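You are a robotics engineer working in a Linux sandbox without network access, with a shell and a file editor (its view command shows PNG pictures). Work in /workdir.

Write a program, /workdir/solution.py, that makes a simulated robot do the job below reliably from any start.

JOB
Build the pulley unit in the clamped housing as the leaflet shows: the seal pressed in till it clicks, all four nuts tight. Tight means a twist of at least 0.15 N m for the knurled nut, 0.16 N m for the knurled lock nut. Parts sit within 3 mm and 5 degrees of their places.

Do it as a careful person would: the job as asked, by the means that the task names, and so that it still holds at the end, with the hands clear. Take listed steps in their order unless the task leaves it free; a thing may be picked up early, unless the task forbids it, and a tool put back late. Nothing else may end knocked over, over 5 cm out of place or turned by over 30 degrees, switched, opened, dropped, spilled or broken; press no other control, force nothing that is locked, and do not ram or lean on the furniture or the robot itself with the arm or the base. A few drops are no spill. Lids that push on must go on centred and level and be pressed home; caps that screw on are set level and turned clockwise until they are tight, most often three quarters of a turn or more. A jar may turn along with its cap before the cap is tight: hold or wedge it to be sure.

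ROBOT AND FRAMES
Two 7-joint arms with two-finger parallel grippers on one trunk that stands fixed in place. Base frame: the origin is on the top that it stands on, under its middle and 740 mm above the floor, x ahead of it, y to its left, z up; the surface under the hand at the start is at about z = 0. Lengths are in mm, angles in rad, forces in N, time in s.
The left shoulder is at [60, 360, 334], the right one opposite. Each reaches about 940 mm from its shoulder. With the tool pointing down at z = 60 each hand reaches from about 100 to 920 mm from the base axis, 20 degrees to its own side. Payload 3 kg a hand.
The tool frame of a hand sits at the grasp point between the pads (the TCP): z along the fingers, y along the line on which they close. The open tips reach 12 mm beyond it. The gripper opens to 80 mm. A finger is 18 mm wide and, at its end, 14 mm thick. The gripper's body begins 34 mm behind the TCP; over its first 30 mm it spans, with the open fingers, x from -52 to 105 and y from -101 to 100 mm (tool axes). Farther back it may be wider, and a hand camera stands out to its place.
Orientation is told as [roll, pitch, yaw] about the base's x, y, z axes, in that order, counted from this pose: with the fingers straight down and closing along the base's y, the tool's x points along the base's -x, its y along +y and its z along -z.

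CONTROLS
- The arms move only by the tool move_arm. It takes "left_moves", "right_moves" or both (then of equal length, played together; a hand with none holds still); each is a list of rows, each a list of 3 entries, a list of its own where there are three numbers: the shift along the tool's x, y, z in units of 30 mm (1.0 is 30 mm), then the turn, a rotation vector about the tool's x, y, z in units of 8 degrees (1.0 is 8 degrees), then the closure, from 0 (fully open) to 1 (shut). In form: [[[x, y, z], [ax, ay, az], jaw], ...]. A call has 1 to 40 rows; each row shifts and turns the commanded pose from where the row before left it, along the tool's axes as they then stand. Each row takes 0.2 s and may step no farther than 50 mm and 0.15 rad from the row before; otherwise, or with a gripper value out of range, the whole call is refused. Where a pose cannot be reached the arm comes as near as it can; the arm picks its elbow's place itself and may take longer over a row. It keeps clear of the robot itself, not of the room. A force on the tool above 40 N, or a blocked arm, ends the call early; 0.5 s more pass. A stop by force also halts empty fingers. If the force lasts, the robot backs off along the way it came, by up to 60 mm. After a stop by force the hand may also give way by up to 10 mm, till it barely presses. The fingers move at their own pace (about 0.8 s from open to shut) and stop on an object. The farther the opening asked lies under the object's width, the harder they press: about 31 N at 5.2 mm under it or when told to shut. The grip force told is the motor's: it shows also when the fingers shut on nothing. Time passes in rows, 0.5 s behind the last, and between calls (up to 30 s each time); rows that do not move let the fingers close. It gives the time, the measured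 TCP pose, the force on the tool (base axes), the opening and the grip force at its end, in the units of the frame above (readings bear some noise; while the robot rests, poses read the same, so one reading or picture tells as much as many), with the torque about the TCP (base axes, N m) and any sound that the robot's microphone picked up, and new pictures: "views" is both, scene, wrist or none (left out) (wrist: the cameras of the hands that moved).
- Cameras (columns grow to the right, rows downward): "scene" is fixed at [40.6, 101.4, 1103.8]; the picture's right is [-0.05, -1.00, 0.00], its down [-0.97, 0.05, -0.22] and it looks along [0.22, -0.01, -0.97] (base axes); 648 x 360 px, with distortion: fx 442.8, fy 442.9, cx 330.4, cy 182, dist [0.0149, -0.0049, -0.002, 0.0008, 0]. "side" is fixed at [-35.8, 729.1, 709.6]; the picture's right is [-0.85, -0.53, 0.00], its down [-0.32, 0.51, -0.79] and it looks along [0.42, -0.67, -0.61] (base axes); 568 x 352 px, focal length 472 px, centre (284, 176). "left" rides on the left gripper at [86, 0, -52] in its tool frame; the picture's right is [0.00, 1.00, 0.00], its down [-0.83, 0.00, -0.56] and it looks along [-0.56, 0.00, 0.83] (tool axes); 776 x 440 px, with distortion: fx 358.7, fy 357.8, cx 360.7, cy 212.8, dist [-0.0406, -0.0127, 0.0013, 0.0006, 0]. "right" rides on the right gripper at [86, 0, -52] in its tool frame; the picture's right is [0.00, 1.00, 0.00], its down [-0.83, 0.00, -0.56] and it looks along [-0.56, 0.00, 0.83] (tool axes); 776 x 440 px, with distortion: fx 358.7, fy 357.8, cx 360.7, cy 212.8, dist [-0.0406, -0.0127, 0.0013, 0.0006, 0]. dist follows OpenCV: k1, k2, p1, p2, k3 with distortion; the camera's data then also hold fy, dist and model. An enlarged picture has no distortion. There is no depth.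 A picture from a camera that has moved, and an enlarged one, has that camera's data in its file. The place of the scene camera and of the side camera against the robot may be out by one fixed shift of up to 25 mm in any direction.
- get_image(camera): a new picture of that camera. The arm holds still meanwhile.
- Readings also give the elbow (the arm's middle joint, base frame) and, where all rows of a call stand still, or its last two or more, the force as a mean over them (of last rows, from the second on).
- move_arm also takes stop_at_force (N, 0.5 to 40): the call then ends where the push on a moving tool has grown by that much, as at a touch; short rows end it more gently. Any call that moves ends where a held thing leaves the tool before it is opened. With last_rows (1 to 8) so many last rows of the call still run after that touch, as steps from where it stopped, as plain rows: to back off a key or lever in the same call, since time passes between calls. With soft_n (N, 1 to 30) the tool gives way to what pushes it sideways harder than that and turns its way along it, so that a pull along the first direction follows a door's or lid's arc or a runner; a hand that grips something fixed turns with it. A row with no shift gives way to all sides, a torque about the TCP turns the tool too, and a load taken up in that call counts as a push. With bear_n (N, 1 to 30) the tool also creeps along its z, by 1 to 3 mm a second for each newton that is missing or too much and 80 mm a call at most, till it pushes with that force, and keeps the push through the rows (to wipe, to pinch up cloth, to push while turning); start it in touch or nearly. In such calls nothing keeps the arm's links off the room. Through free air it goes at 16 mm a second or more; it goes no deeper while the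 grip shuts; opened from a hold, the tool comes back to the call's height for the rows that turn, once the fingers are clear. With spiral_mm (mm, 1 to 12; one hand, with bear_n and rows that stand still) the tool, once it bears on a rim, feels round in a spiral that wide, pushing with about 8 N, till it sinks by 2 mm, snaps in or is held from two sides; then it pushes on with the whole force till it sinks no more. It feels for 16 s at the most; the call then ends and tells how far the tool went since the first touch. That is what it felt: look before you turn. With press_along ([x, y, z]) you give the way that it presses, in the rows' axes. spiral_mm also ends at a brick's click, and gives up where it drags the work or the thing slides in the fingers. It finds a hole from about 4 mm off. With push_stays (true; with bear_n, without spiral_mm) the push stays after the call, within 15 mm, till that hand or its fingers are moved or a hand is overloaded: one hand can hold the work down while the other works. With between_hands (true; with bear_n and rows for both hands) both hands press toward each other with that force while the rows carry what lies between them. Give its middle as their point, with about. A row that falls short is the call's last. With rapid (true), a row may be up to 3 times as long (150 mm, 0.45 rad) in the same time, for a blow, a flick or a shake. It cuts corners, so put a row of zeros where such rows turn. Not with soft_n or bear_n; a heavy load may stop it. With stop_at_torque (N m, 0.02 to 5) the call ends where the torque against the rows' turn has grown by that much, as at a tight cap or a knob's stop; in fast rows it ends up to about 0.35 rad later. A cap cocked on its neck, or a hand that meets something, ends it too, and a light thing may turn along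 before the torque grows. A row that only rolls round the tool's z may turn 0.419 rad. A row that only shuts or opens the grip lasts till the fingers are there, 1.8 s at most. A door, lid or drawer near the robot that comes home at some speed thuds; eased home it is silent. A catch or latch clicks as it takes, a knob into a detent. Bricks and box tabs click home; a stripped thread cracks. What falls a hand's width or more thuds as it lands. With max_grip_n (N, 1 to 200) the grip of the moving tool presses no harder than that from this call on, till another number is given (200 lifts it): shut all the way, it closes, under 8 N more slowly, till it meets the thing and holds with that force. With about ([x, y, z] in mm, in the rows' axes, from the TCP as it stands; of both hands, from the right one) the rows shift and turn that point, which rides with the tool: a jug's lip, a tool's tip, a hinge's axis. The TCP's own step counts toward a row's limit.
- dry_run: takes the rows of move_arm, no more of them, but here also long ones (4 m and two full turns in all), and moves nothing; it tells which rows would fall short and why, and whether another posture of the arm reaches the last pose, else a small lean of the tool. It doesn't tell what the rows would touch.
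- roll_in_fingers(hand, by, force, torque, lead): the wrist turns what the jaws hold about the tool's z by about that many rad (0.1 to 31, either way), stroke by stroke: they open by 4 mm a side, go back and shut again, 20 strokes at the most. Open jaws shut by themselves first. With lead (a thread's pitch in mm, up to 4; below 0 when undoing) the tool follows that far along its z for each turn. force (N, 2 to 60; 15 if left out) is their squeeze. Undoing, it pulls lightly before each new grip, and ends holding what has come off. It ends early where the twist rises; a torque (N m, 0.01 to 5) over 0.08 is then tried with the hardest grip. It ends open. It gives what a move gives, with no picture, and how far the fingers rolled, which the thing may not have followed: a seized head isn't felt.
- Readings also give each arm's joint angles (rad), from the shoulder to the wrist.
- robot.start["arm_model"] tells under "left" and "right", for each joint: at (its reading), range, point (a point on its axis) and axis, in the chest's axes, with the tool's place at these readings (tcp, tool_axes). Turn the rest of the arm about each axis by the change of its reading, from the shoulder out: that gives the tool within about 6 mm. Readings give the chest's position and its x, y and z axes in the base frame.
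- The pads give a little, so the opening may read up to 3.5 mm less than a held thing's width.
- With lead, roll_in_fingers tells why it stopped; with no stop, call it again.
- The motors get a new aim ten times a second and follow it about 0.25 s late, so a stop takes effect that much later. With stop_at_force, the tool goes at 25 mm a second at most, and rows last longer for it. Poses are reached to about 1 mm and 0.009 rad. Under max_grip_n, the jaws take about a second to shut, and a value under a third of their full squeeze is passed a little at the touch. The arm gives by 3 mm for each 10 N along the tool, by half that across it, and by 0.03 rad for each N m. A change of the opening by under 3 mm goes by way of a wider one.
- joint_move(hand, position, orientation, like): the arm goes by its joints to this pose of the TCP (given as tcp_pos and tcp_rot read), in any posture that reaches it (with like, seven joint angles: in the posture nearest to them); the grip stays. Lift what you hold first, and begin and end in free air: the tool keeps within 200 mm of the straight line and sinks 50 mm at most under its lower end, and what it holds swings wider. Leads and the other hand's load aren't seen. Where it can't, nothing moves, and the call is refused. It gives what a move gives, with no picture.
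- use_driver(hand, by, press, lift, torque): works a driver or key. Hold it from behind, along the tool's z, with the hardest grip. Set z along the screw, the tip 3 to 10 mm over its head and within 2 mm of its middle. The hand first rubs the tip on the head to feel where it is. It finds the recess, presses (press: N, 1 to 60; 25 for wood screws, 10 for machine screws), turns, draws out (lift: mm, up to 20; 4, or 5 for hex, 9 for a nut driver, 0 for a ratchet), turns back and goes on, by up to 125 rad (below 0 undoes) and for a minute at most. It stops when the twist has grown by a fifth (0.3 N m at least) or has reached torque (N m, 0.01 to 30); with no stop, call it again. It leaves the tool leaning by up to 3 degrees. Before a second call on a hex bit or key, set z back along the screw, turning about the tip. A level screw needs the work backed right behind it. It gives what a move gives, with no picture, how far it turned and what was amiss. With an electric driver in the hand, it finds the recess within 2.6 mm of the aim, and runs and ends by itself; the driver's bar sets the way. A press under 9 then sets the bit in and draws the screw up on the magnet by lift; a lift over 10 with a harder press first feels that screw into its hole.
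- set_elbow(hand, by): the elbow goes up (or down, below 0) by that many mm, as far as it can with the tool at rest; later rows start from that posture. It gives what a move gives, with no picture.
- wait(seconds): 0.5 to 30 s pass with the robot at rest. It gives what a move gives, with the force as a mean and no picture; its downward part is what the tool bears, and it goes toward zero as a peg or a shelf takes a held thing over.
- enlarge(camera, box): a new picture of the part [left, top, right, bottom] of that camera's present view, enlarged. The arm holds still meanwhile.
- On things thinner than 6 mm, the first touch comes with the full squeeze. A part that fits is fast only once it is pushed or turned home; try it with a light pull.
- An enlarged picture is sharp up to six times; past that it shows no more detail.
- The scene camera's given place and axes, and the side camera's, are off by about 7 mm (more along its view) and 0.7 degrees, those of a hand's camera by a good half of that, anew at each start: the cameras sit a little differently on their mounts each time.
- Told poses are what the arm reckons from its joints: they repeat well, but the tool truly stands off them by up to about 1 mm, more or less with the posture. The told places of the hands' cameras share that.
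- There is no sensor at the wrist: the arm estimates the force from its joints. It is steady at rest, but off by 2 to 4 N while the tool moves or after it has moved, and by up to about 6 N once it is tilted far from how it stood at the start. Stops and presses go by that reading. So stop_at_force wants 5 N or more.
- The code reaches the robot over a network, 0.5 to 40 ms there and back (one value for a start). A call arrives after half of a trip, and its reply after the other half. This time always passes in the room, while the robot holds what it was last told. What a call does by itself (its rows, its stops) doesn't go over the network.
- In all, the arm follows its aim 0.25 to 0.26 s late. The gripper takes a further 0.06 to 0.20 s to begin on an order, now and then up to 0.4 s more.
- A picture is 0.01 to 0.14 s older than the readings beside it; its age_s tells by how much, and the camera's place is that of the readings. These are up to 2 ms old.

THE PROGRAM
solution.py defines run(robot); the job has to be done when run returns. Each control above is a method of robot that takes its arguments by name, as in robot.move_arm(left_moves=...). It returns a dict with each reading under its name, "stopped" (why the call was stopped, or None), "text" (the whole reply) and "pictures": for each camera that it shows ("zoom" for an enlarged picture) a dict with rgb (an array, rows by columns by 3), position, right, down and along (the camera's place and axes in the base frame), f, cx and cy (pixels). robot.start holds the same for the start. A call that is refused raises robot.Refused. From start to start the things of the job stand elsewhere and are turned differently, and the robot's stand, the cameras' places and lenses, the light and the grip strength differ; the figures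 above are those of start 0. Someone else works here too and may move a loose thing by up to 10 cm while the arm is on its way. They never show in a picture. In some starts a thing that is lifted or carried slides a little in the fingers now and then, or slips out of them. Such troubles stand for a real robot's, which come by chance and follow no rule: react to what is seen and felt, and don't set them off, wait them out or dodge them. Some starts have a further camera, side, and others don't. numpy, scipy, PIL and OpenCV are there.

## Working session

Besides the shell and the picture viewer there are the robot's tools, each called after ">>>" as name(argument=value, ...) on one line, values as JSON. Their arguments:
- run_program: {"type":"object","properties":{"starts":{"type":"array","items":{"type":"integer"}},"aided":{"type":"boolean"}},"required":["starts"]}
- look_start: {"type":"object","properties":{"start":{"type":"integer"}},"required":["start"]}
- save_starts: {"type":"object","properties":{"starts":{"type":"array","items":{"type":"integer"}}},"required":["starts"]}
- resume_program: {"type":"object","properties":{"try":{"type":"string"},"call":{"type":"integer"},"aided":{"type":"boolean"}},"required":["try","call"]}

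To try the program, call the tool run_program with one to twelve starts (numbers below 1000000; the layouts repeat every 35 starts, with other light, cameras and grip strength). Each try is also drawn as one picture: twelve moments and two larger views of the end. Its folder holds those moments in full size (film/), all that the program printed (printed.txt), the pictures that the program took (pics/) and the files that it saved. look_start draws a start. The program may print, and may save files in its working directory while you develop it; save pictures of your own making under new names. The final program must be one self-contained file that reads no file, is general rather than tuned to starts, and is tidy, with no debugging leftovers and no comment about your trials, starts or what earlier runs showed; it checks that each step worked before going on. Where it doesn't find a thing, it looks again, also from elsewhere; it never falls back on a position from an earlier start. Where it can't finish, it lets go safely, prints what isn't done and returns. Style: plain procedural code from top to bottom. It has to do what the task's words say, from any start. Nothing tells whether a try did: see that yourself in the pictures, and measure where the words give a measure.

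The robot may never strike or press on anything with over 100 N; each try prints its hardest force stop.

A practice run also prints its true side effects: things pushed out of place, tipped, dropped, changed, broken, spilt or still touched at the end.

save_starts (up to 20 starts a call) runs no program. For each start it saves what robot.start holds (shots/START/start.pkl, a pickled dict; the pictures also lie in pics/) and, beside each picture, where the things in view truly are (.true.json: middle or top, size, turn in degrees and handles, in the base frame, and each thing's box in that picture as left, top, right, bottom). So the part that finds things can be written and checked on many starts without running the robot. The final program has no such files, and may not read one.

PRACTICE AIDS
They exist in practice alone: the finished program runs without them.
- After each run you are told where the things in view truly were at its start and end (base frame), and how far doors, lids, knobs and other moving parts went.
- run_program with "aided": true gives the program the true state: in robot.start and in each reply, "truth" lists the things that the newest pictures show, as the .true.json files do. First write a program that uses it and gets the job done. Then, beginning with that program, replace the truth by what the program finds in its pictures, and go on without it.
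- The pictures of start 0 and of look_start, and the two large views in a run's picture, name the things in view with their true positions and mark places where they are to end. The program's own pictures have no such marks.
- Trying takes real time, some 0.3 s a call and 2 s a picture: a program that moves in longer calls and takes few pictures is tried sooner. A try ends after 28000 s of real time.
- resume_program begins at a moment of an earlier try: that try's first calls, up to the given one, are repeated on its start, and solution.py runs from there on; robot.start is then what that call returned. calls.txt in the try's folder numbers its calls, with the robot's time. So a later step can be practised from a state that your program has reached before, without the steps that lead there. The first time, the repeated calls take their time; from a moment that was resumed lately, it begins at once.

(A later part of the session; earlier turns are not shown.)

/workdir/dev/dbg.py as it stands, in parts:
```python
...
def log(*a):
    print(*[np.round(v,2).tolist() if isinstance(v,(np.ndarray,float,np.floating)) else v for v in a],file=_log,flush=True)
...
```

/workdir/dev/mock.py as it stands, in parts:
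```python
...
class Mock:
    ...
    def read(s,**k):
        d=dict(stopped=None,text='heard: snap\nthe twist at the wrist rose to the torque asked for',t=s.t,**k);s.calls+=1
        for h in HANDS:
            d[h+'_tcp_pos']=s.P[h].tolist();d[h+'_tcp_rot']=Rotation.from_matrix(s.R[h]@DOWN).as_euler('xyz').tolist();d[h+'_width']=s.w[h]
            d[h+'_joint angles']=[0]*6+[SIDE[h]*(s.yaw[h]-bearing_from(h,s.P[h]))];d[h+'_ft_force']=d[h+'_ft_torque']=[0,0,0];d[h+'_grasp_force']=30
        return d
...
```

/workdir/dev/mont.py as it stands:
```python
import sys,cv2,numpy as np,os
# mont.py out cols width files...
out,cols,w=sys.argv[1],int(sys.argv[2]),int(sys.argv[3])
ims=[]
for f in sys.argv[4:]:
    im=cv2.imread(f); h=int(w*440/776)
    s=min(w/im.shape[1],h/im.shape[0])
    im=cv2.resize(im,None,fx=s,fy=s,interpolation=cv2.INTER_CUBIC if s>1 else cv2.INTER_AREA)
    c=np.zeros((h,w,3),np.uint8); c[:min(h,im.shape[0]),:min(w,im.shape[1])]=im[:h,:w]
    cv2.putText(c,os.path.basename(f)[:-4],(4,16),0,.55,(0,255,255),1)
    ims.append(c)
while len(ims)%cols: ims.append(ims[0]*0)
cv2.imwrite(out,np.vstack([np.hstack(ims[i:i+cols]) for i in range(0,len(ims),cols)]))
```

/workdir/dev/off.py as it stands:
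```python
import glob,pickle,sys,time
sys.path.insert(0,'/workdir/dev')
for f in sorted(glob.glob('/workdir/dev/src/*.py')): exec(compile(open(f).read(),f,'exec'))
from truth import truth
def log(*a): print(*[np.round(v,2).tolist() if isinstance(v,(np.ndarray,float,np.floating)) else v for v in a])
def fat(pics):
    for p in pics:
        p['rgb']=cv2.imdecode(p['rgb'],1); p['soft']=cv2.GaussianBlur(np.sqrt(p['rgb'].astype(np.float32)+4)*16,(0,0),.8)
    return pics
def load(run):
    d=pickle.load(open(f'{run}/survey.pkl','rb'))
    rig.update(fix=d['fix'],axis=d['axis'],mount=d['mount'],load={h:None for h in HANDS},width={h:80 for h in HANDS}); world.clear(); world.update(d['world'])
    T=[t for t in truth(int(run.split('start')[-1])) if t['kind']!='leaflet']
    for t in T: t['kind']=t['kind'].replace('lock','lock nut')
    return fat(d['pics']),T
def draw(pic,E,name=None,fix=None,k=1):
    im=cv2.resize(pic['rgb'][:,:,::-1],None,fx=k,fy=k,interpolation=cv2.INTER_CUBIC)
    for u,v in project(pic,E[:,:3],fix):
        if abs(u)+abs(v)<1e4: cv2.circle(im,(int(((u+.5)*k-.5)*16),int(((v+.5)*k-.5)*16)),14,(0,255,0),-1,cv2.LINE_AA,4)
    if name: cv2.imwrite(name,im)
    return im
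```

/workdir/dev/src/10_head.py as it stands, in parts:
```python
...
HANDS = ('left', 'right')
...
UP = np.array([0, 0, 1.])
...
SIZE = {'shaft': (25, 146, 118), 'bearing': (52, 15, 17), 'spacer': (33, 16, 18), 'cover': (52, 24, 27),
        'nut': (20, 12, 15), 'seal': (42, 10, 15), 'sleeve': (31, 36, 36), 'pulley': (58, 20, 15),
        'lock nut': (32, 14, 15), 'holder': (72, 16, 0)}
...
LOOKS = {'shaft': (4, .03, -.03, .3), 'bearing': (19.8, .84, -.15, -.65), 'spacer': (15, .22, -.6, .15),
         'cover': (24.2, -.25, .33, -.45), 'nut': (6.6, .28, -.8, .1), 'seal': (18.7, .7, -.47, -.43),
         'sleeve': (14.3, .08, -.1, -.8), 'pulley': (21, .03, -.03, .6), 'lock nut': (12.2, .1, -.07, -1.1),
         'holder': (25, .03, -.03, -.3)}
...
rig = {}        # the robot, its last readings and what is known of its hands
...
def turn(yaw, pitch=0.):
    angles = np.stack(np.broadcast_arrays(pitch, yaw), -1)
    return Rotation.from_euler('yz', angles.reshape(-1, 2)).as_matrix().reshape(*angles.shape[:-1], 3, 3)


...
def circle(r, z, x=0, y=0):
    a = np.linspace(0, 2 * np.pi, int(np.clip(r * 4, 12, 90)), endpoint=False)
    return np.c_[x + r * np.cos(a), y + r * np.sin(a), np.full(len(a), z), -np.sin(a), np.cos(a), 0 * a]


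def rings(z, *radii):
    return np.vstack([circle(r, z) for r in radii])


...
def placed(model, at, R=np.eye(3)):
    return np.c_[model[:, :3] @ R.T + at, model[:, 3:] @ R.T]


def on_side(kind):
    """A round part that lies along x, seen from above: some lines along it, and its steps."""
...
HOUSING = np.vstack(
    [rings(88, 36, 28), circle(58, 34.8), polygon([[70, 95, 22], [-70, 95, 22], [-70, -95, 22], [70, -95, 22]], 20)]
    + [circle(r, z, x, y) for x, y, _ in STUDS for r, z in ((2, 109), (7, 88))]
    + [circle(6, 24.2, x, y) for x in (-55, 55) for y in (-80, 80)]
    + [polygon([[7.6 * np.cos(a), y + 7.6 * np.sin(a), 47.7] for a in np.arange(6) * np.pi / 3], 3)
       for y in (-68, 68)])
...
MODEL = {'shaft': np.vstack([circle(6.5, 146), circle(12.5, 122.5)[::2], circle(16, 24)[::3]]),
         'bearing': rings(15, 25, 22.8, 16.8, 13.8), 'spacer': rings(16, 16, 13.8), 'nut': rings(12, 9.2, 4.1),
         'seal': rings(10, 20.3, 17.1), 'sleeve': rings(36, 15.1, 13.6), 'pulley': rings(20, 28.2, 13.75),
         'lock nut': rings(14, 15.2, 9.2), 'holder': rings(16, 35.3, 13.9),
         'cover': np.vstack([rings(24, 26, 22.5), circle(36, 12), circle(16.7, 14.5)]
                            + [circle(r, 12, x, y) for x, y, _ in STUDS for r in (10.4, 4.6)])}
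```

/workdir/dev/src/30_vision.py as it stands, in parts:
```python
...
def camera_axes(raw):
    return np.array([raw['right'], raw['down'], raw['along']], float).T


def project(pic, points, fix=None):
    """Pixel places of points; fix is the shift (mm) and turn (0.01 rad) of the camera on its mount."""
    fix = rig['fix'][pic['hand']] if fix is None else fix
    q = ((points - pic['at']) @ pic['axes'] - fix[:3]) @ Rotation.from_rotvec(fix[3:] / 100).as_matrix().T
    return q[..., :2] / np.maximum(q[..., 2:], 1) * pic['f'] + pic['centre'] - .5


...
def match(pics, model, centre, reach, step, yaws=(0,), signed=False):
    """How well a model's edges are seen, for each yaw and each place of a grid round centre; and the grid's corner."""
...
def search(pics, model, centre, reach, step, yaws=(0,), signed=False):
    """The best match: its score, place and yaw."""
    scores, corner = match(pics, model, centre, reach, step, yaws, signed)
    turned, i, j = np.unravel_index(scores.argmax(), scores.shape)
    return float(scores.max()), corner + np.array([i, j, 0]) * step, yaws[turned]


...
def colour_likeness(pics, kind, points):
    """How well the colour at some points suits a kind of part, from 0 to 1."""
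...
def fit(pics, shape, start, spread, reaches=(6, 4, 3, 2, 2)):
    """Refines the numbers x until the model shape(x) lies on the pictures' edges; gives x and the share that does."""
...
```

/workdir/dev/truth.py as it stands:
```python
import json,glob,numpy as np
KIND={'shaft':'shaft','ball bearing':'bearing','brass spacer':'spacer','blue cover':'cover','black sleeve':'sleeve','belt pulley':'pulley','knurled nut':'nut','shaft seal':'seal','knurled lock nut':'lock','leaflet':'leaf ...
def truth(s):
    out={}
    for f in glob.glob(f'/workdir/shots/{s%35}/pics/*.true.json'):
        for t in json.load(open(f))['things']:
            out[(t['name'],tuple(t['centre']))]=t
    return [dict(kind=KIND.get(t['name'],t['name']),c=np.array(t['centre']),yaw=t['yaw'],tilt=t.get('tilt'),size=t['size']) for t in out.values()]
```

View /workdir/tmp/m1.jpg

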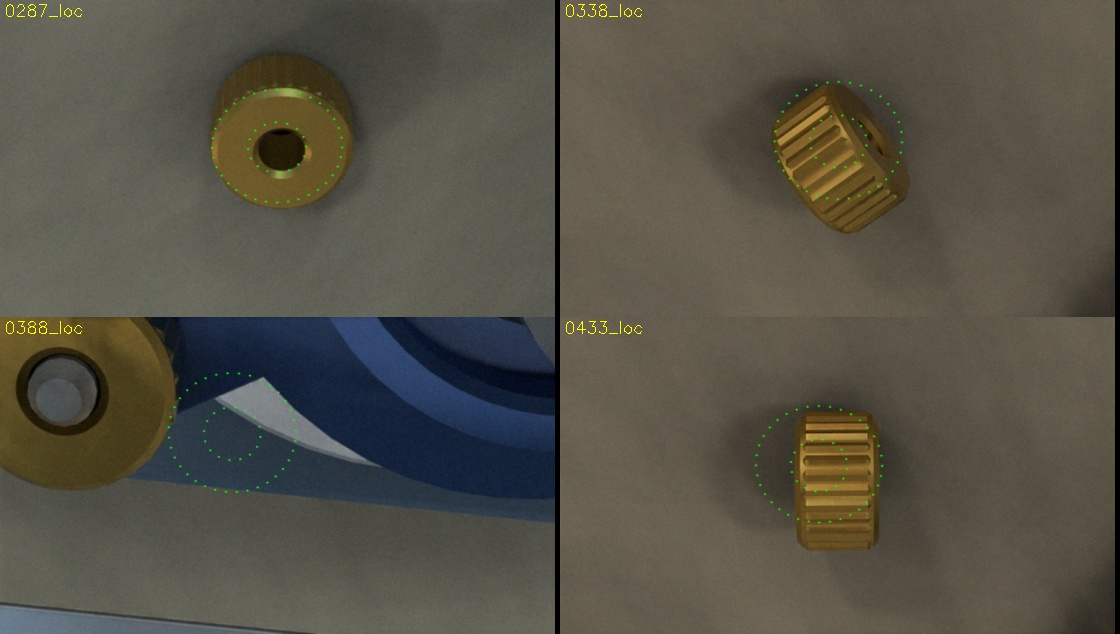

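```bash
cd /workdir; cd runs/028_start154/pics; ls 0[4-7]*png | tr '\n' ' '; python ../../../dev/mont.py ../../../tmp/m2.jpg 3 420 $(ls 0[4-7]*png | sed -n '4p;9,13p')
```

```text
040_zoom.png 042_zoom.png 043_zoom.png 044_zoom.png 045_zoom.png 049_zoom.png 052_zoom.png 054_zoom.png 057_zoom.png 059_zoom.png 063_zoom.png 066_zoom.png 068_zoom.png 071_zoom.png 073_zoom.png 079_zoom.png 
```

View /workdir/tmp/m2.jpg

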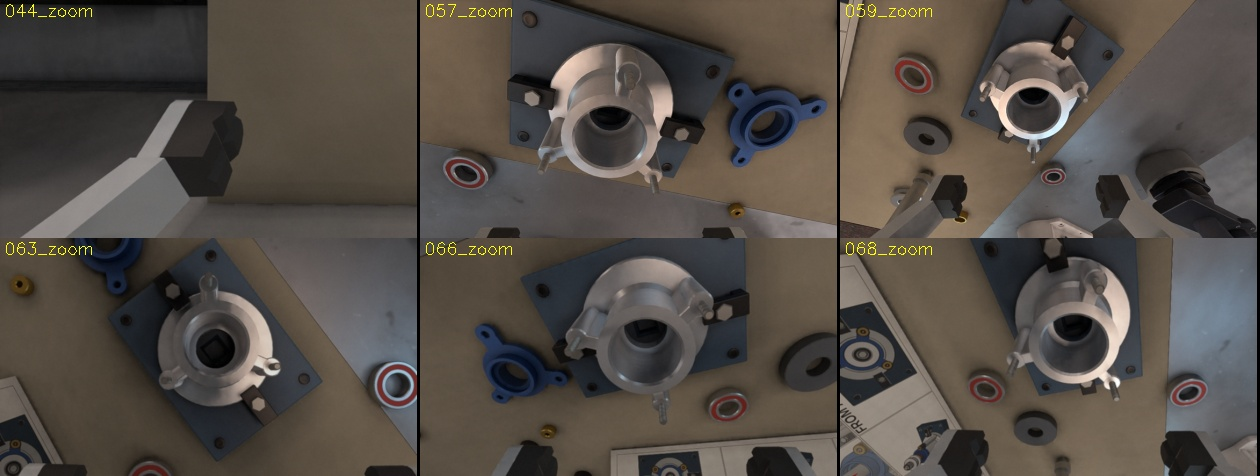

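```bash
cd /workdir; cat > tmp/cal.py <<'E'
exec(open('/workdir/dev/off.py').read())
import json
def pic(f,hand):
    raw=json.load(open(f[:-3]+'json'));rgb=cv2.imread(f)[:,:,::-1].copy()
    return {'hand':hand,'at':np.array(raw['position'],float),'axes':camera_axes(raw),'f':raw['f'],'centre':np.array([raw['cx'],raw['cy']]),'rgb':rgb,'soft':cv2.GaussianBlur(np.sqrt(rgb.astype(np.float32)+4)*16,(0,0),.8)}
def calpics(run,hand):
    fs=sorted(glob.glob(run+'/pics/*_zoom.png'));return [pic(f,hand) for f in (fs[32:37] if hand=='left' else fs[37:42])]
if __name__=='__main__' and len(sys.argv)==1:
    rig['fix']={h:np.zeros(6) for h in HANDS}
    P=calpics('runs/028_start154','right');axis=np.array([316.2,-25.2,0])
    S=[search([p],HOUSING,axis,20,1) for p in P]
    for s in S: print(s)
    ims=[draw(p,placed(HOUSING,axis)) for p in P]
    cv2.imwrite('tmp/m2.jpg',cv2.resize(np.vstack([np.hstack(ims[:2]),np.hstack(ims[2:4])]),None,fx=.8,fy=.8))
E
python tmp/cal.py; grep -h "^cal" runs/02[3-8]*/log.txt | python -c "
import sys,re,ast,numpy as np
a=np.array([ast.literal_eval(re.search(r'\[.*\]',l)[0]) for l in sys.stdin if float(l.split()[-1])>.6]);print(len(a),a[:,:6].std(0).round(2),abs(a[:,:6]).max(0))"
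```

```text
(0.395645409822464, array([306.2, -32.2,   0. ]), 0)
(0.41730964183807373, array([306.2, -19.2,   0. ]), 0)
(0.5018879771232605, array([308.2, -35.2,   0. ]), 0)
(0.4936469793319702, array([323.2, -34.2,   0. ]), 0)
(0.42743194103240967, array([325.2, -22.2,   0. ]), 0)
81 [2.47 2.44 4.37 0.4  0.46 0.41] [ 5.47  6.68 11.38  0.97  1.02  1.1 ]
```

View /workdir/tmp/m2.jpg

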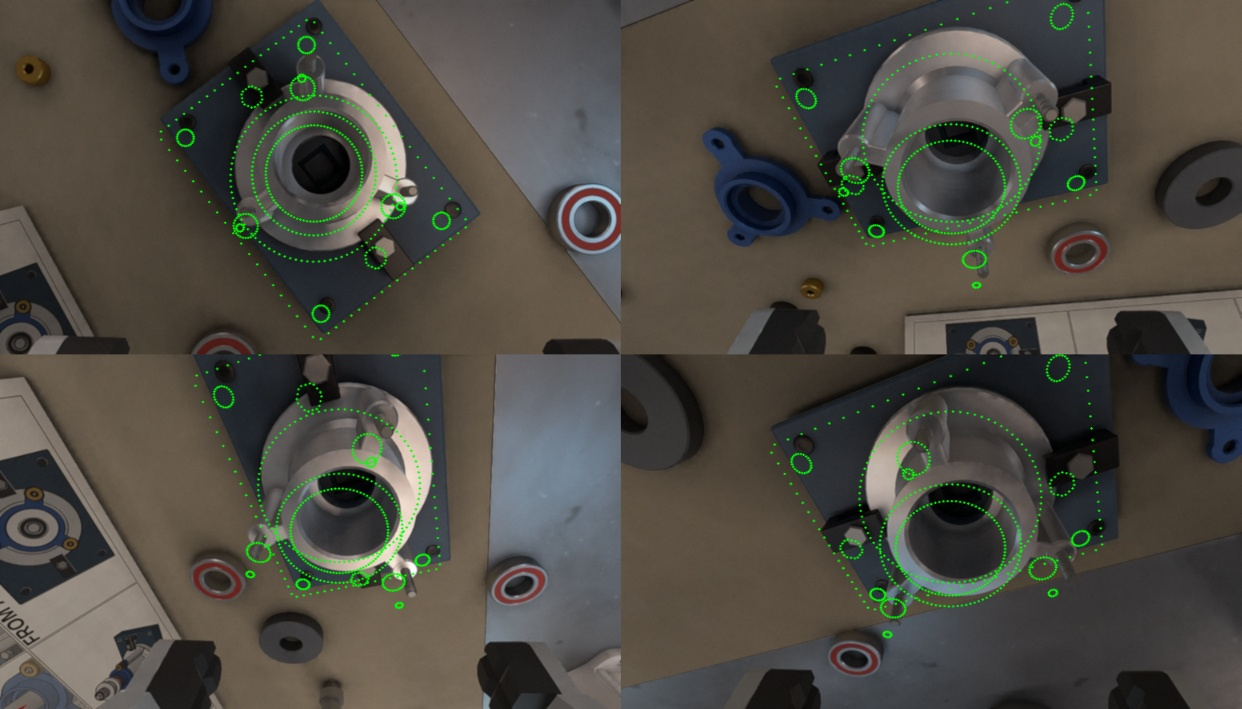

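```bash
cd /workdir; cat > tmp/cal2.py <<'E'
import sys;sys.argv.append('x')
exec(open('/workdir/tmp/cal.py').read())
from scipy.optimize import least_squares
import re,ast
def new(pics,axis):
    seen = np.ravel([project(pic, search([pic], HOUSING, axis, 30, 1)[1] + 60 * UP) for pic in pics])
    guess = least_squares(lambda x: np.ravel([project(pic, [*x[2:], 60], np.r_[x[:2], np.zeros(4)]) for pic in pics]) - seen,
                          np.r_[0, 0, axis[:2]], loss='soft_l1').x
    return fit(pics, lambda x: (placed(HOUSING, x[6:9], turn(x[9] / 100)), x[:6]), np.r_[guess[:2], np.zeros(4), guess[2:], 0, 0],
                   [3, 3, 4, .5, .5, .5, 3, 3, .5, 1], (24, 20, 16, 12, 8, 6, 4, 3, 2, 2)),guess
def old(pics,axis):
    axis = np.mean([search([pic], HOUSING, axis, 20, 1)[1] for pic in pics], 0)
    return fit(pics, lambda x: (placed(HOUSING, x[6:9], turn(x[9] / 100)), x[:6]), np.r_[np.zeros(6), axis, 0],
                   [3, 3, 3, .5, .5, .5, 3, 3, .5, 1], (24, 20, 16, 12, 8, 6, 4, 3, 2, 2))
rig['fix']={h:np.zeros(6) for h in HANDS}
rng=np.random.default_rng(int(sys.argv[1]))
for run in sys.argv[2:-1]:
    L=open(run+'/log.txt').read()
    axis=np.array(ast.literal_eval(re.search(r'^fixtures \S+ (\[.*?\])',L,re.M)[1]))
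    for hand in HANDS:
        P=calpics(run,hand);(x,s),g=new(P,axis);print(run[-3:],hand,x.round(1),round(s,2),g.round(1),end=' | ')
        for k in range(3):
            want=rng.normal(size=3)*[5,5,9];rot=rng.normal(size=3)*.008
            Q=[{**p,'at':p['at']+p['axes']@(x[:3]-want),'axes':p['axes']@Rotation.from_rotvec(rot).as_matrix()} for p in P]
            print(want.round().astype(int),round(new(Q,axis+np.r_[rng.normal(size=2)*4,0])[0][1],2),end=' ')
        print(flush=True)
E
(python tmp/cal2.py 1 runs/028_start1{54,73,58,40,41,43} > tmp/c1.txt 2>&1 &  python tmp/cal2.py 2 runs/028_start1{46,47,48,49,50,55} > tmp/c2.txt 2>&1; wait); cat tmp/c1.txt tmp/c2.txt | tr -s ' '
```

```text
154 left [ 1.500e+00 -1.200e+00 -4.000e+00 1.000e-01 -4.000e-01 1.000e-01
 3.162e+02 -2.520e+01 0.000e+00 2.000e-01] 0.8 [ 2.4 -1.4 316.4 -25.4] | [2 4 3] 0.8 [2 1 0] 0.8 [ 0 -1 -7] 0.8 
154 right [-3.700e+00 6.400e+00 1.170e+01 3.000e-01 3.000e-01 6.000e-01
 3.155e+02 -2.650e+01 -5.000e-01 -0.000e+00] 0.73 [ -5.1 9.5 315.5 -26.7] | [-14 -9 -2] 0.73 [-2 10 6] 0.73 [-6 -3 -1] 0.73 
173 left [ 1.000e-01 5.500e+00 -7.000e-01 1.000e-01 1.000e-01 4.000e-01
 3.137e+02 -2.620e+01 3.000e-01 5.000e-01] 0.8 [ -0.4 5.6 313.7 -26.6] | [3 4 3] 0.8 [ 5 0 -11] 0.8 [ 1 -2 2] 0.8 
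173 right [-3.600e+00 -3.000e+00 2.900e+00 4.000e-01 -2.000e-01 2.000e-01
 3.145e+02 -2.530e+01 -2.000e-01 2.000e-01] 0.76 [ -2.8 -1.9 314.6 -25.6] | [-4 4 2] 0.77 [ 4 1 -15] 0.77 [2 2 8] 0.76 
158 left [-5.500e+00 -1.500e+00 -4.100e+00 -2.000e-01 6.000e-01 -0.000e+00
 3.156e+02 -1.268e+02 -1.000e-01 1.000e-01] 0.8 [ -6.6 -2.5 315.5 -126.9] | [ -1 0 -13] 0.8 [ 6 2 -8] 0.8 [-1 4 0] 0.8 
158 right [ 4.000e+00 1.500e+00 -1.500e+00 -4.000e-01 -6.000e-01 -1.000e-01
 3.153e+02 -1.265e+02 -3.000e-01 -2.000e-01] 0.79 [ 5.2 0.4 315.6 -126.6] | [ 8 -8 -22] 0.31 [-4 -3 -3] 0.79 [-2 -5 0] 0.79 
140 left [-3.800e+00 2.600e+00 3.000e-01 0.000e+00 -6.000e-01 2.000e-01
 3.133e+02 7.400e+01 1.000e-01 7.000e-01] 0.8 [ -2.5 2.8 313.3 73.8] | [ 3 -2 -2] 0.8 [-5 -5 -4] 0.8 [ 4 -1 -6] 0.8 
140 right [-5.100e+00 1.200e+00 -2.400e+00 -5.000e-01 -4.000e-01 5.000e-01
 3.143e+02 7.310e+01 -3.000e-01 -1.000e-01] 0.79 [-4.100e+00 1.000e-01 3.143e+02 7.300e+01] | [-3 -1 -1] 0.79 [-3 -6 6] 0.79 [ 4 -6 -7] 0.79 
141 left [-8.00e-01 2.00e+00 3.60e+00 1.00e-01 8.00e-01 -3.00e-01 3.14e+02
 -1.26e+02 -2.00e-01 -2.00e-01] 0.77 [ -2.3 2.9 314.3 -126.4] | [ 5 -14 0] 0.77 [ 9 10 -10] 0.77 [-5 -1 5] 0.77 
141 right [-1.700e+00 -5.100e+00 -5.300e+00 -1.000e+00 3.000e-01 3.000e-01
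 3.143e+02 -1.258e+02 -7.000e-01 -2.000e-01] 0.75 [ -2.6 -7.3 314.6 -125.8] | [-2 -1 -3] 0.75 [ -3 -3 -11] 0.75 [ -2 -10 4] 0.75 
143 left [ 1.4 -2.3 3. -0.4 0.7 0.5 314.4 -125.3 0.6 -0. ] 0.8 [-1.000e-01 -2.900e+00 3.146e+02 -1.254e+02] | [ 0 -1 2] 0.8 [-2 2 -3] 0.8 [-4 0 4] 0.8 
143 right [ 2.100e+00 -3.000e-01 -9.000e-01 -8.000e-01 -4.000e-01 -2.000e-01
 3.146e+02 -1.250e+02 -1.000e+00 3.000e-01] 0.79 [ 3.1 -1.9 315. -125.1] | [ 0 -7 0] 0.78 [-12 16 -6] 0.78 [ 4 -2 -3] 0.78 
146 left [ 1.500e+00 -5.000e-01 -5.000e+00 1.000e-01 -5.000e-01 -5.000e-01
 3.155e+02 -2.590e+01 9.000e-01 1.000e-01] 0.76 [ 2.9 -1.2 315.5 -26.1] | [ 1 -3 -4] 0.76 [ 1 -3 9] 0.76 [ 3 -3 1] 0.76 
146 right [ 1.200e+00 1.300e+00 1.600e+00 -2.000e-01 -2.000e-01 9.000e-01
 3.152e+02 -2.590e+01 -1.000e-01 -1.000e-01] 0.77 [ 1.1 1.2 315.8 -26. ] | [-5 4 19] 0.78 [5 4 2] 0.77 [ 1 9 -7] 0.77 
147 left [ 1.900e+00 9.000e-01 -1.600e+00 7.000e-01 -6.000e-01 4.000e-01
 3.148e+02 2.520e+01 7.000e-01 3.000e-01] 0.75 [ 3. 1.9 314.8 25.2] | [-9 6 9] 0.75 [12 1 -3] 0.75 [ 3 -5 -14] 0.74 
147 right [-1.400e+00 6.800e+00 -2.600e+00 -2.000e-01 8.000e-01 -2.000e-01
 3.148e+02 2.460e+01 -7.000e-01 -2.000e-01] 0.73 [ -2.8 6.4 314.9 24.7] | [-4 2 -1] 0.72 [-1 -3 8] 0.73 [ 6 -4 13] 0.73 
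148 left [-2.600e+00 0.000e+00 6.200e+00 -3.000e-01 -5.000e-01 6.000e-01
 3.148e+02 -7.590e+01 2.000e-01 6.000e-01] 0.79 [ -1.7 0.6 314.8 -76.5] | [-2 -4 -6] 0.79 [ 3 12 3] 0.79 [ 2 -10 8] 0.79 
148 right [-1.500e+00 -1.200e+00 7.000e-01 -0.000e+00 -3.000e-01 1.100e+00
 3.151e+02 -7.580e+01 -8.000e-01 9.000e-01] 0.78 [ -1.1 -1.2 315.3 -75.8] | [-4 0 -1] 0.78 [-7 -3 -1] 0.78 [10 0 5] 0.78 
149 left [-1.800e+00 5.000e-01 -2.300e+00 4.000e-01 9.000e-01 -0.000e+00
 3.141e+02 -7.540e+01 -1.000e-01 -1.000e-01] 0.77 [ -3.8 0.9 314. -75.1] | [-8 3 -8] 0.78 [-4 -2 0] 0.77 [-7 -4 -2] 0.77 
149 right [ 1.300e+00 0.000e+00 -1.300e+00 3.000e-01 1.000e-01 1.000e-01
 3.142e+02 -7.560e+01 -5.000e-01 1.000e-01] 0.78 [ 1. 0.9 314.4 -75.8] | [ 3 1 -9] 0.78 [-10 1 -11] 0.78 [-1 8 7] 0.78 
150 left [-3.000e-01 1.600e+00 -3.900e+00 -3.000e-01 -5.000e-01 1.000e-01
 3.153e+02 -2.720e+01 -0.000e+00 3.000e-01] 0.8 [ 0.9 0.5 315.2 -27.6] | [-1 -4 5] 0.8 [ 3 -3 8] 0.8 [-2 6 1] 0.8 
150 right [-8.000e-01 3.000e-01 -1.400e+00 -0.000e+00 0.000e+00 -7.000e-01
 3.155e+02 -2.570e+01 -3.000e-01 1.000e-01] 0.79 [-4.000e-01 2.000e-01 3.153e+02 -2.590e+01] | [-5 6 12] 0.79 [ 3 3 -5] 0.79 [11 5 -4] 0.79 
155 left [ 2.10e+00 3.90e+00 3.00e-01 -3.00e-01 4.00e-01 1.00e-01 3.15e+02
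 7.32e+01 -2.00e-01 1.00e-01] 0.71 [ 1.3 3.5 315.4 72.9] | [-8 3 1] 0.72 [-2 4 -1] 0.72 [ 9 4 -7] 0.72 
155 right [ 2.00e+00 1.30e+00 4.20e+00 1.00e-01 -1.00e-01 4.00e-01 3.15e+02
 7.31e+01 -5.00e-01 4.00e-01] 0.8 [ 2. 2.3 315.4 73.2] | [-2 -5 -4] 0.8 [0 8 7] 0.8 [-7 4 7] 0.79 
```

```bash
cd /workdir; python - <<'E'
import re,glob,collections,numpy as np
D=collections.defaultdict(list)
for f in sorted(glob.glob('runs/02[478]*/log.txt')):
    for l in open(f):
        m=re.match(r'locate (.+?) ([\d.]+) (\[.*?\]) ([\d.]+)',l)
        if m: D[m[1]].append((float(m[2]),float(m[4])))
for k,v in D.items():
    v=np.array(v);print(k,len(v),'score',np.sort(v[:,0])[:9],np.median(v[:,0]),'share',np.percentile(v[:,1],[5,15,30,50]).round(2))
E
cat > tmp/nut.py <<'E'
exec(open('/workdir/dev/off.py').read())
M4=np.vstack([rings(12,9.2,4.1),rings(11.3,9.9,3.4)])
ims=[];rows=[]
for f in sorted(glob.glob('/workdir/runs/02[478]*/*_loc.pkl')):
    d=pickle.load(open(f,'rb'));part=d['part']
    if part['kind']!='nut' or part['at'][2]>0: continue
    rig.update(d['rig']);pic=fat([d['pic']])[0];out=[]
    for model in (MODEL['nut'],M4):
        score,at,yaw=search([pic],model,part['at'],12,.4)
        x,share=fit([pic],lambda x:(placed(model,x[:3]),None),at,[1,1,.5]);out.append((score,share,x))
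    dd=np.linalg.norm((out[0][2]-out[1][2])[:2]);rows.append([out[0][0],out[0][1],out[1][0],out[1][1],dd])
    if dd>.5 or out[1][1]<.4:
        print(f[14:-8],np.round(rows[-1],2))
        im=draw(pic,placed(M4,out[1][2]));u,v=project(pic,out[1][2]+12*UP).astype(int)
        im=cv2.getRectSubPix(im,(240,240),(float(u),float(v)));cv2.putText(im,f[22:-8],(2,14),0,.45,(0,255,255));ims.append(im)
print(np.percentile(rows,[0,5,25,50,90],axis=0).round(2))
ims+= [0*ims[0]]*(-len(ims)%6);cv2.imwrite('tmp/m2.jpg',np.vstack([np.hstack(ims[i:i+6]) for i in range(0,min(len(ims),18),6)]))
E
python tmp/nut.py
```

```text
shaft 44 score [0.07 0.07 0.08 0.1  0.13 0.24 0.28 0.42 0.44] 0.505 share [0.05 0.3  0.49 0.54]
bearing 73 score [0.84 0.87 0.88 0.88 0.89 0.89 0.89 0.89 0.89] 0.91 share [0.77 0.79 0.81 0.83]
spacer 35 score [0.84 0.84 0.85 0.85 0.85 0.86 0.87 0.87 0.87] 0.9 share [0.76 0.8  0.82 0.87]
cover 37 score [0.68 0.68 0.69 0.7  0.7  0.71 0.71 0.72 0.72] 0.74 share [0.66 0.67 0.69 0.72]
nut 110 score [0.27 0.32 0.49 0.5  0.51 0.56 0.74 0.76 0.76] 0.81 share [0.25 0.27 0.31 0.83]
seal 31 score [0.81 0.84 0.85 0.85 0.85 0.85 0.86 0.86 0.86] 0.88 share [0.46 0.52 0.55 0.58]
sleeve 30 score [0.81 0.83 0.84 0.84 0.84 0.85 0.85 0.85 0.85] 0.87 share [0.41 0.6  0.66 0.7 ]
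pulley 32 score [0.72 0.83 0.84 0.84 0.84 0.84 0.84 0.85 0.87] 0.895 share [0.69 0.81 0.84 0.89]
lock nut 29 score [0.73 0.75 0.77 0.77 0.78 0.78 0.78 0.79 0.79] 0.81 share [0.57 0.64 0.67 0.74]
024_start103/0186 [0.76 0.31 0.81 0.82 0.86]
024_start104/0284 [0.78 0.9  0.81 0.44 0.69]
024_start73/0149 [0.85 0.27 0.84 0.8  1.02]
024_start73/0184 [0.8  0.25 0.83 0.25 0.41]
024_start77/0200 [0.81 0.23 0.84 0.82 1.  ]
024_start81/0250 [0.8  0.77 0.82 0.27 0.68]
024_start81/0282 [0.8  0.87 0.84 0.41 0.58]
024_start81/0315 [0.84 0.23 0.84 0.62 0.88]
024_start83/0149 [0.85 0.35 0.86 0.53 0.74]
024_start88/0201 [0.78 0.23 0.83 0.74 1.03]
024_start89/0256 [0.91 0.25 0.88 0.81 0.95]
024_start90/0149 [0.79 0.27 0.81 0.73 1.32]
024_start90/0241 [0.77 0.31 0.8  0.75 0.54]
024_start94/0149 [0.81 0.29 0.82 0.79 1.08]
024_start94/0181 [0.82 0.27 0.86 0.75 0.93]
024_start94/0213 [0.85 0.31 0.87 0.32 1.05]
027_start107/0283 [0.86 0.27 0.89 0.32 0.64]
027_start109/0192 [0.81 0.31 0.81 0.29 1.08]
027_start116/0154 [0.79 0.96 0.84 0.86 0.53]
027_start116/0232 [0.9  0.29 0.89 0.85 0.91]
027_start117/0209 [0.8  0.27 0.83 0.45 0.98]
027_start117/0272 [0.9  0.96 0.9  0.71 0.56]
027_start118/0154 [0.88 0.85 0.89 0.3  0.88]
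027_start118/0196 [0.85 0.85 0.9  0.34 0.8 ]
027_start124/0154 [0.88 0.27 0.85 0.85 1.01]
027_start127/0202 [0.77 0.25 0.81 0.8  0.95]
027_start127/0242 [0.85 0.25 0.86 0.25 0.17]
027_start132/0192 [0.79 0.35 0.79 0.88 0.7 ]
027_start139/0348 [0.86 0.25 0.85 0.42 0.76]
027_start139/0386 [0.79 0.25 0.84 0.84 0.88]
027_start139/0474 [0.81 0.25 0.83 0.41 0.64]
028_start143/0203 [0.82 0.31 0.84 0.82 1.01]
028_start146/0191 [0.78 0.27 0.82 0.74 0.68]
028_start147/0234 [0.81 0.29 0.82 0.72 0.51]
028_start148/0228 [0.86 0.29 0.87 0.9  1.09]
028_start149/0207 [0.89 0.27 0.89 0.91 1.22]
028_start149/0287 [0.82 0.27 0.85 0.75 1.1 ]
028_start149/0338 [0.56 0.25 0.55 0.2  0.31]
028_start149/0433 [0.49 0.31 0.47 0.3  0.24]
028_start149/0483 [0.51 0.27 0.49 0.25 4.02]
028_start149/0533 [0.5  0.31 0.46 0.34 0.06]
028_start150/0203 [0.76 0.83 0.81 0.81 0.59]
028_start150/0279 [0.79 0.27 0.81 0.5  0.9 ]
028_start155/0155 [0.8  0.9  0.81 0.42 0.69]
028_start155/0195 [0.88 0.25 0.87 0.86 1.05]
028_start173/0242 [0.78 0.25 0.82 0.82 1.08]
[[0.49 0.23 0.46 0.2  0.  ]
 [0.76 0.25 0.8  0.29 0.01]
 [0.8  0.29 0.82 0.69 0.06]
 [0.82 0.84 0.84 0.76 0.31]
 [0.97 1.   0.96 0.87 1.02]]
```

View /workdir/tmp/m2.jpg

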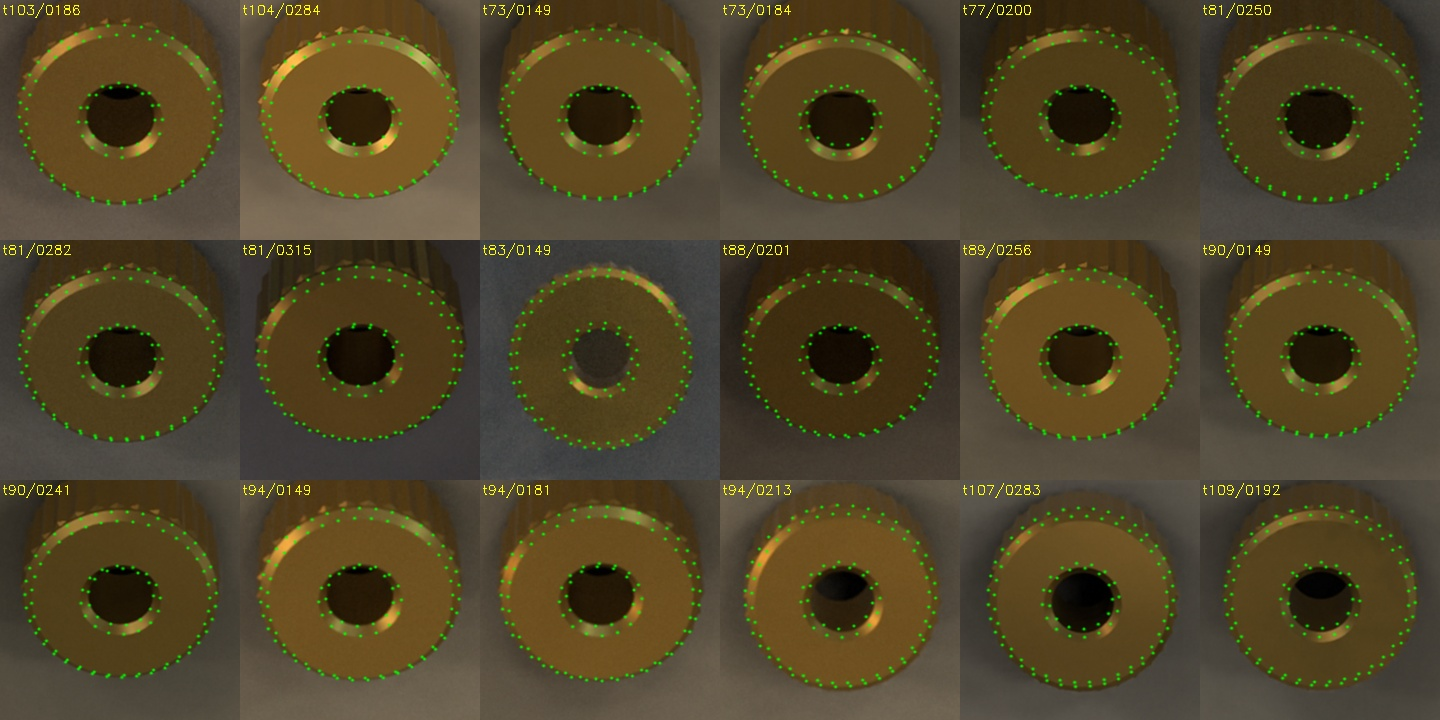

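```bash
cd /workdir; cat > tmp/nut.py <<'E'
exec(open('/workdir/dev/off.py').read())
import collections
D=collections.defaultdict(list)
fs=sorted(glob.glob('/workdir/runs/02[4678]*/*_loc.pkl'))[int(sys.argv[1])::2]
for f in fs:
    d=pickle.load(open(f,'rb'));part=d['part'];kind=part['kind']
    if kind=='cover' or (kind not in('nut','shaft','lock nut','seal','sleeve')): continue
    rig.update(d['rig']);pic=fat([d['pic']])[0];model=MODEL[kind]
    F=lambda at:fit([pic],lambda x:(placed(model,x[:3]),None),at,[1,1,.5])
    s4,a4,_=search([pic],model,part['at'],12,.4);s2,a2,_=search([pic],model,part['at'],12,.2)
    x4,h4=F(a4);x2,h2=F(a2)
    xm,hm=max((F(a4+n) for n in np.array([[0,0,0],[1,0,0],[-1,0,0],[0,1,0],[0,-1,0]])*.8),key=lambda r:r[1])
    col=colour_likeness([pic],kind,placed(circle(LOOKS[kind][0],SIZE[kind][1]),xm)[:,:3])
    row=[s4,h4,s2,h2,hm,np.linalg.norm((x2-xm)[:2]),np.linalg.norm((x4-xm)[:2]),col]
    if s4<.6 and kind!='shaft' or s4<.35 or part['lying']:
        sl,al,yl=search([pic],on_side(kind),part['at'],12,.4,np.radians(range(0,360,3)))
        print(f[14:-8],kind,part['lying'],np.round(row,2),'lying',round(sl,2),al.round(1),np.degrees(yl).round(),round(colour_likeness([pic],kind,placed(on_side(kind)*[.6,.6,1,1,1,1],al,turn(yl))[:,:3]),2))
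    else: D[kind].append(row)
np.set_printoptions(suppress=True,linewidth=200)
for k,v in D.items(): print(k,len(v),*np.percentile(v,[0,10,50,90,100],axis=0).round(2),sep='\n   ')
E
(python tmp/nut.py 0 > tmp/c1.txt 2>&1 & python tmp/nut.py 1 > tmp/c2.txt 2>&1; wait); cat tmp/c1.txt tmp/c2.txt | tr -s ' '
```

```text
Traceback (most recent call last):
 File "/workdir/tmp/nut.py", line 15, in <module>
 if s4<.6 and kind!='shaft' or s4<.35 or part['lying']:
 ~~~~^^^^^^^^^
KeyError: 'lying'
Traceback (most recent call last):
 File "/workdir/tmp/nut.py", line 15, in <module>
 if s4<.6 and kind!='shaft' or s4<.35 or part['lying']:
 ~~~~^^^^^^^^^
KeyError: 'lying'
```

```bash
cd /workdir; sed -i "s/part\['lying'\]/part.get('lying')/g" tmp/nut.py; (python tmp/nut.py 0 > tmp/c1.txt 2>&1 & python tmp/nut.py 1 > tmp/c2.txt 2>&1; wait); cat tmp/c1.txt tmp/c2.txt | tr -s ' '
```

```text
027_start117/0067 shaft True [ 0.15 0.14 0.11 0.05 0.15 18.44 1.12 0.92] lying 0.53 [416.2 281. 0. ] 57.0 0.93
027_start123/0215 shaft False [0.1 0.08 0.08 0.1 0.08 0.31 0. 0.75] lying 0.23 [ 369. -154.2 25. ] 90.0 0
027_start123/0305 shaft True [ 0.16 0.26 0.14 0.12 0.27 17.31 0.39 0.47] lying 0.29 [609.4 469.4 0. ] 0.0 0.75
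027_start138/0128 shaft False [0.07 0. 0.05 0.01 0.03 0.72 0.86 0.9 ] lying 0.1 [ 385.4 -288.4 0. ] 297.0 0.9
027_start138/0344 shaft False [0.08 0.05 0.06 0.03 0.05 1.26 0. 0.9 ] lying 0.12 [ 388.4 -326.4 0. ] 330.0 0.75
028_start149/0388 nut False [0.27 0.15 0.25 0.15 0.17 5.83 0.66 0. ] lying 0.45 [270.8 -63.6 35. ] 144.0 0.0
028_start149/0483 nut False [0.51 0.27 0.43 0.29 0.37 4.2 1.15 0.51] lying 0.93 [ 283.4 -230.8 0. ] 120.0 1.0
028_start149/0583 nut False [0.32 0.13 0.27 0.25 0.17 1.82 0.61 0. ] lying 0.42 [ 372.8 -161.4 25. ] 93.0 0.01
shaft
 18
 [0.44 0.4 0.38 0.38 0.4 0. 0. 0.75]
 [0.46 0.47 0.4 0.47 0.47 0. 0. 0.8 ]
 [0.52 0.55 0.46 0.55 0.55 0.01 0. 0.87]
 [0.58 0.61 0.54 0.61 0.62 0.05 0.03 0.96]
 [0.76 0.68 0.73 0.68 0.68 0.08 0.06 0.99]
nut
 49
 [0.76 0.23 0.64 0.63 0.65 0. 0. 0.57]
 [0.79 0.25 0.77 0.76 0.78 0. 0. 0.7 ]
 [0.82 0.81 0.84 0.9 0.9 0.01 0.02 0.88]
 [0.97 1. 0.97 1. 1. 0.04 1.3 0.95]
 [0.99 1. 1. 1. 1. 0.11 1.41 1. ]
seal
 19
 [0.81 0.45 0.59 0.45 0.48 0. 0. 0.52]
 [0.85 0.48 0.65 0.49 0.49 0.01 0. 0.6 ]
 [0.88 0.6 0.74 0.6 0.62 0.06 0.05 0.91]
 [0.93 0.84 0.83 0.84 0.85 0.28 0.28 0.97]
 [0.94 0.99 0.86 0.97 0.99 0.47 0.48 0.98]
lock nut
 11
 [0.75 0.58 0.69 0.59 0.6 0. 0. 0.74]
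 [0.77 0.68 0.73 0.69 0.68 0. 0. 0.74]
 [0.82 0.75 0.78 0.74 0.75 0.02 0. 0.9 ]
 [0.86 0.79 0.83 0.79 0.8 0.03 0.04 0.97]
 [0.86 0.94 0.83 0.94 0.94 0.07 0.07 0.99]
sleeve
 11
 [0.84 0.56 0.78 0.54 0.57 0. 0. 0.81]
 [0.85 0.6 0.79 0.64 0.65 0. 0. 0.87]
 [0.88 0.72 0.83 0.71 0.72 0.02 0.02 0.94]
 [0.95 0.83 0.92 0.83 0.83 0.13 0.18 0.96]
 [0.95 1. 0.95 1. 1. 0.16 0.49 0.98]
027_start123/0170 shaft False [0.28 0.32 0.25 0.3 0.32 0.06 0. 0.94] lying 0.13 [ 499. -288.2 0. ] 0.0 0
027_start123/0260 shaft False [ 0.13 0.07 0.11 0.08 0.1 18.67 0.43 0.66] lying 0.15 [379.4 -8.6 0. ] 189.0 0.67
027_start138/0257 shaft False [0.07 0.01 0.05 0.01 0.04 1.09 0.89 0.91] lying 0.11 [ 376.2 -299.2 0. ] 309.0 0
028_start149/0338 nut False [0.56 0.25 0.42 0.31 0.35 2.95 0.8 0.91] lying 0.85 [ 283.2 -232. 0. ] 150.0 0.95
028_start149/0433 nut False [0.49 0.31 0.4 0.29 0.38 1.61 0.87 0.42] lying 0.93 [ 286.8 -226.4 0. ] 120.0 0.95
028_start149/0533 nut False [0.5 0.31 0.41 0.31 0.4 5.77 0.82 0.53] lying 0.94 [ 282. -228.6 0. ] 300.0 1.0
nut
 55
 [0.74 0.23 0.69 0.33 0.35 0. 0. 0.56]
 [0.78 0.27 0.76 0.77 0.76 0. 0. 0.69]
 [0.82 0.9 0.83 0.9 0.9 0.01 0. 0.89]
 [0.97 1. 0.96 1. 1. 0.07 1.23 0.96]
 [0.98 1. 1. 1. 1. 0.91 1.39 0.99]
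shaft
 18
 [0.45 0.48 0.37 0.48 0.48 0. 0. 0.79]
 [0.47 0.51 0.41 0.52 0.51 0. 0. 0.82]
 [0.55 0.56 0.48 0.56 0.57 0.02 0. 0.87]
 [0.72 0.6 0.7 0.61 0.62 0.06 0.06 0.92]
 [0.9 0.67 0.82 0.68 0.68 0.17 0.18 0.97]
sleeve
 19
 [0.81 0.25 0.75 0.51 0.51 0. 0. 0.75]
 [0.84 0.47 0.78 0.62 0.64 0. 0. 0.79]
 [0.87 0.68 0.82 0.72 0.73 0.01 0. 0.9 ]
 [0.92 0.83 0.88 0.95 0.91 0.05 0.32 0.98]
 [0.93 0.97 0.91 0.97 0.97 0.14 1.51 0.99]
seal
 12
 [0.84 0.42 0.63 0.43 0.48 0.01 0. 0.67]
 [0.86 0.51 0.64 0.5 0.51 0.02 0.03 0.69]
 [0.89 0.58 0.73 0.58 0.6 0.04 0.07 0.82]
 [0.91 0.74 0.8 0.74 0.76 0.17 0.18 0.91]
 [0.92 0.76 0.84 0.77 0.81 0.29 0.41 0.96]
lock nut
 18
 [0.73 0.42 0.68 0.42 0.42 0. 0. 0.64]
 [0.78 0.61 0.73 0.61 0.61 0. 0. 0.76]
 [0.81 0.73 0.76 0.73 0.75 0.01 0. 0.88]
 [0.86 0.81 0.82 0.81 0.84 0.06 0.08 0.94]
 [0.92 0.85 0.96 0.85 0.85 0.13 0.12 0.94]
```

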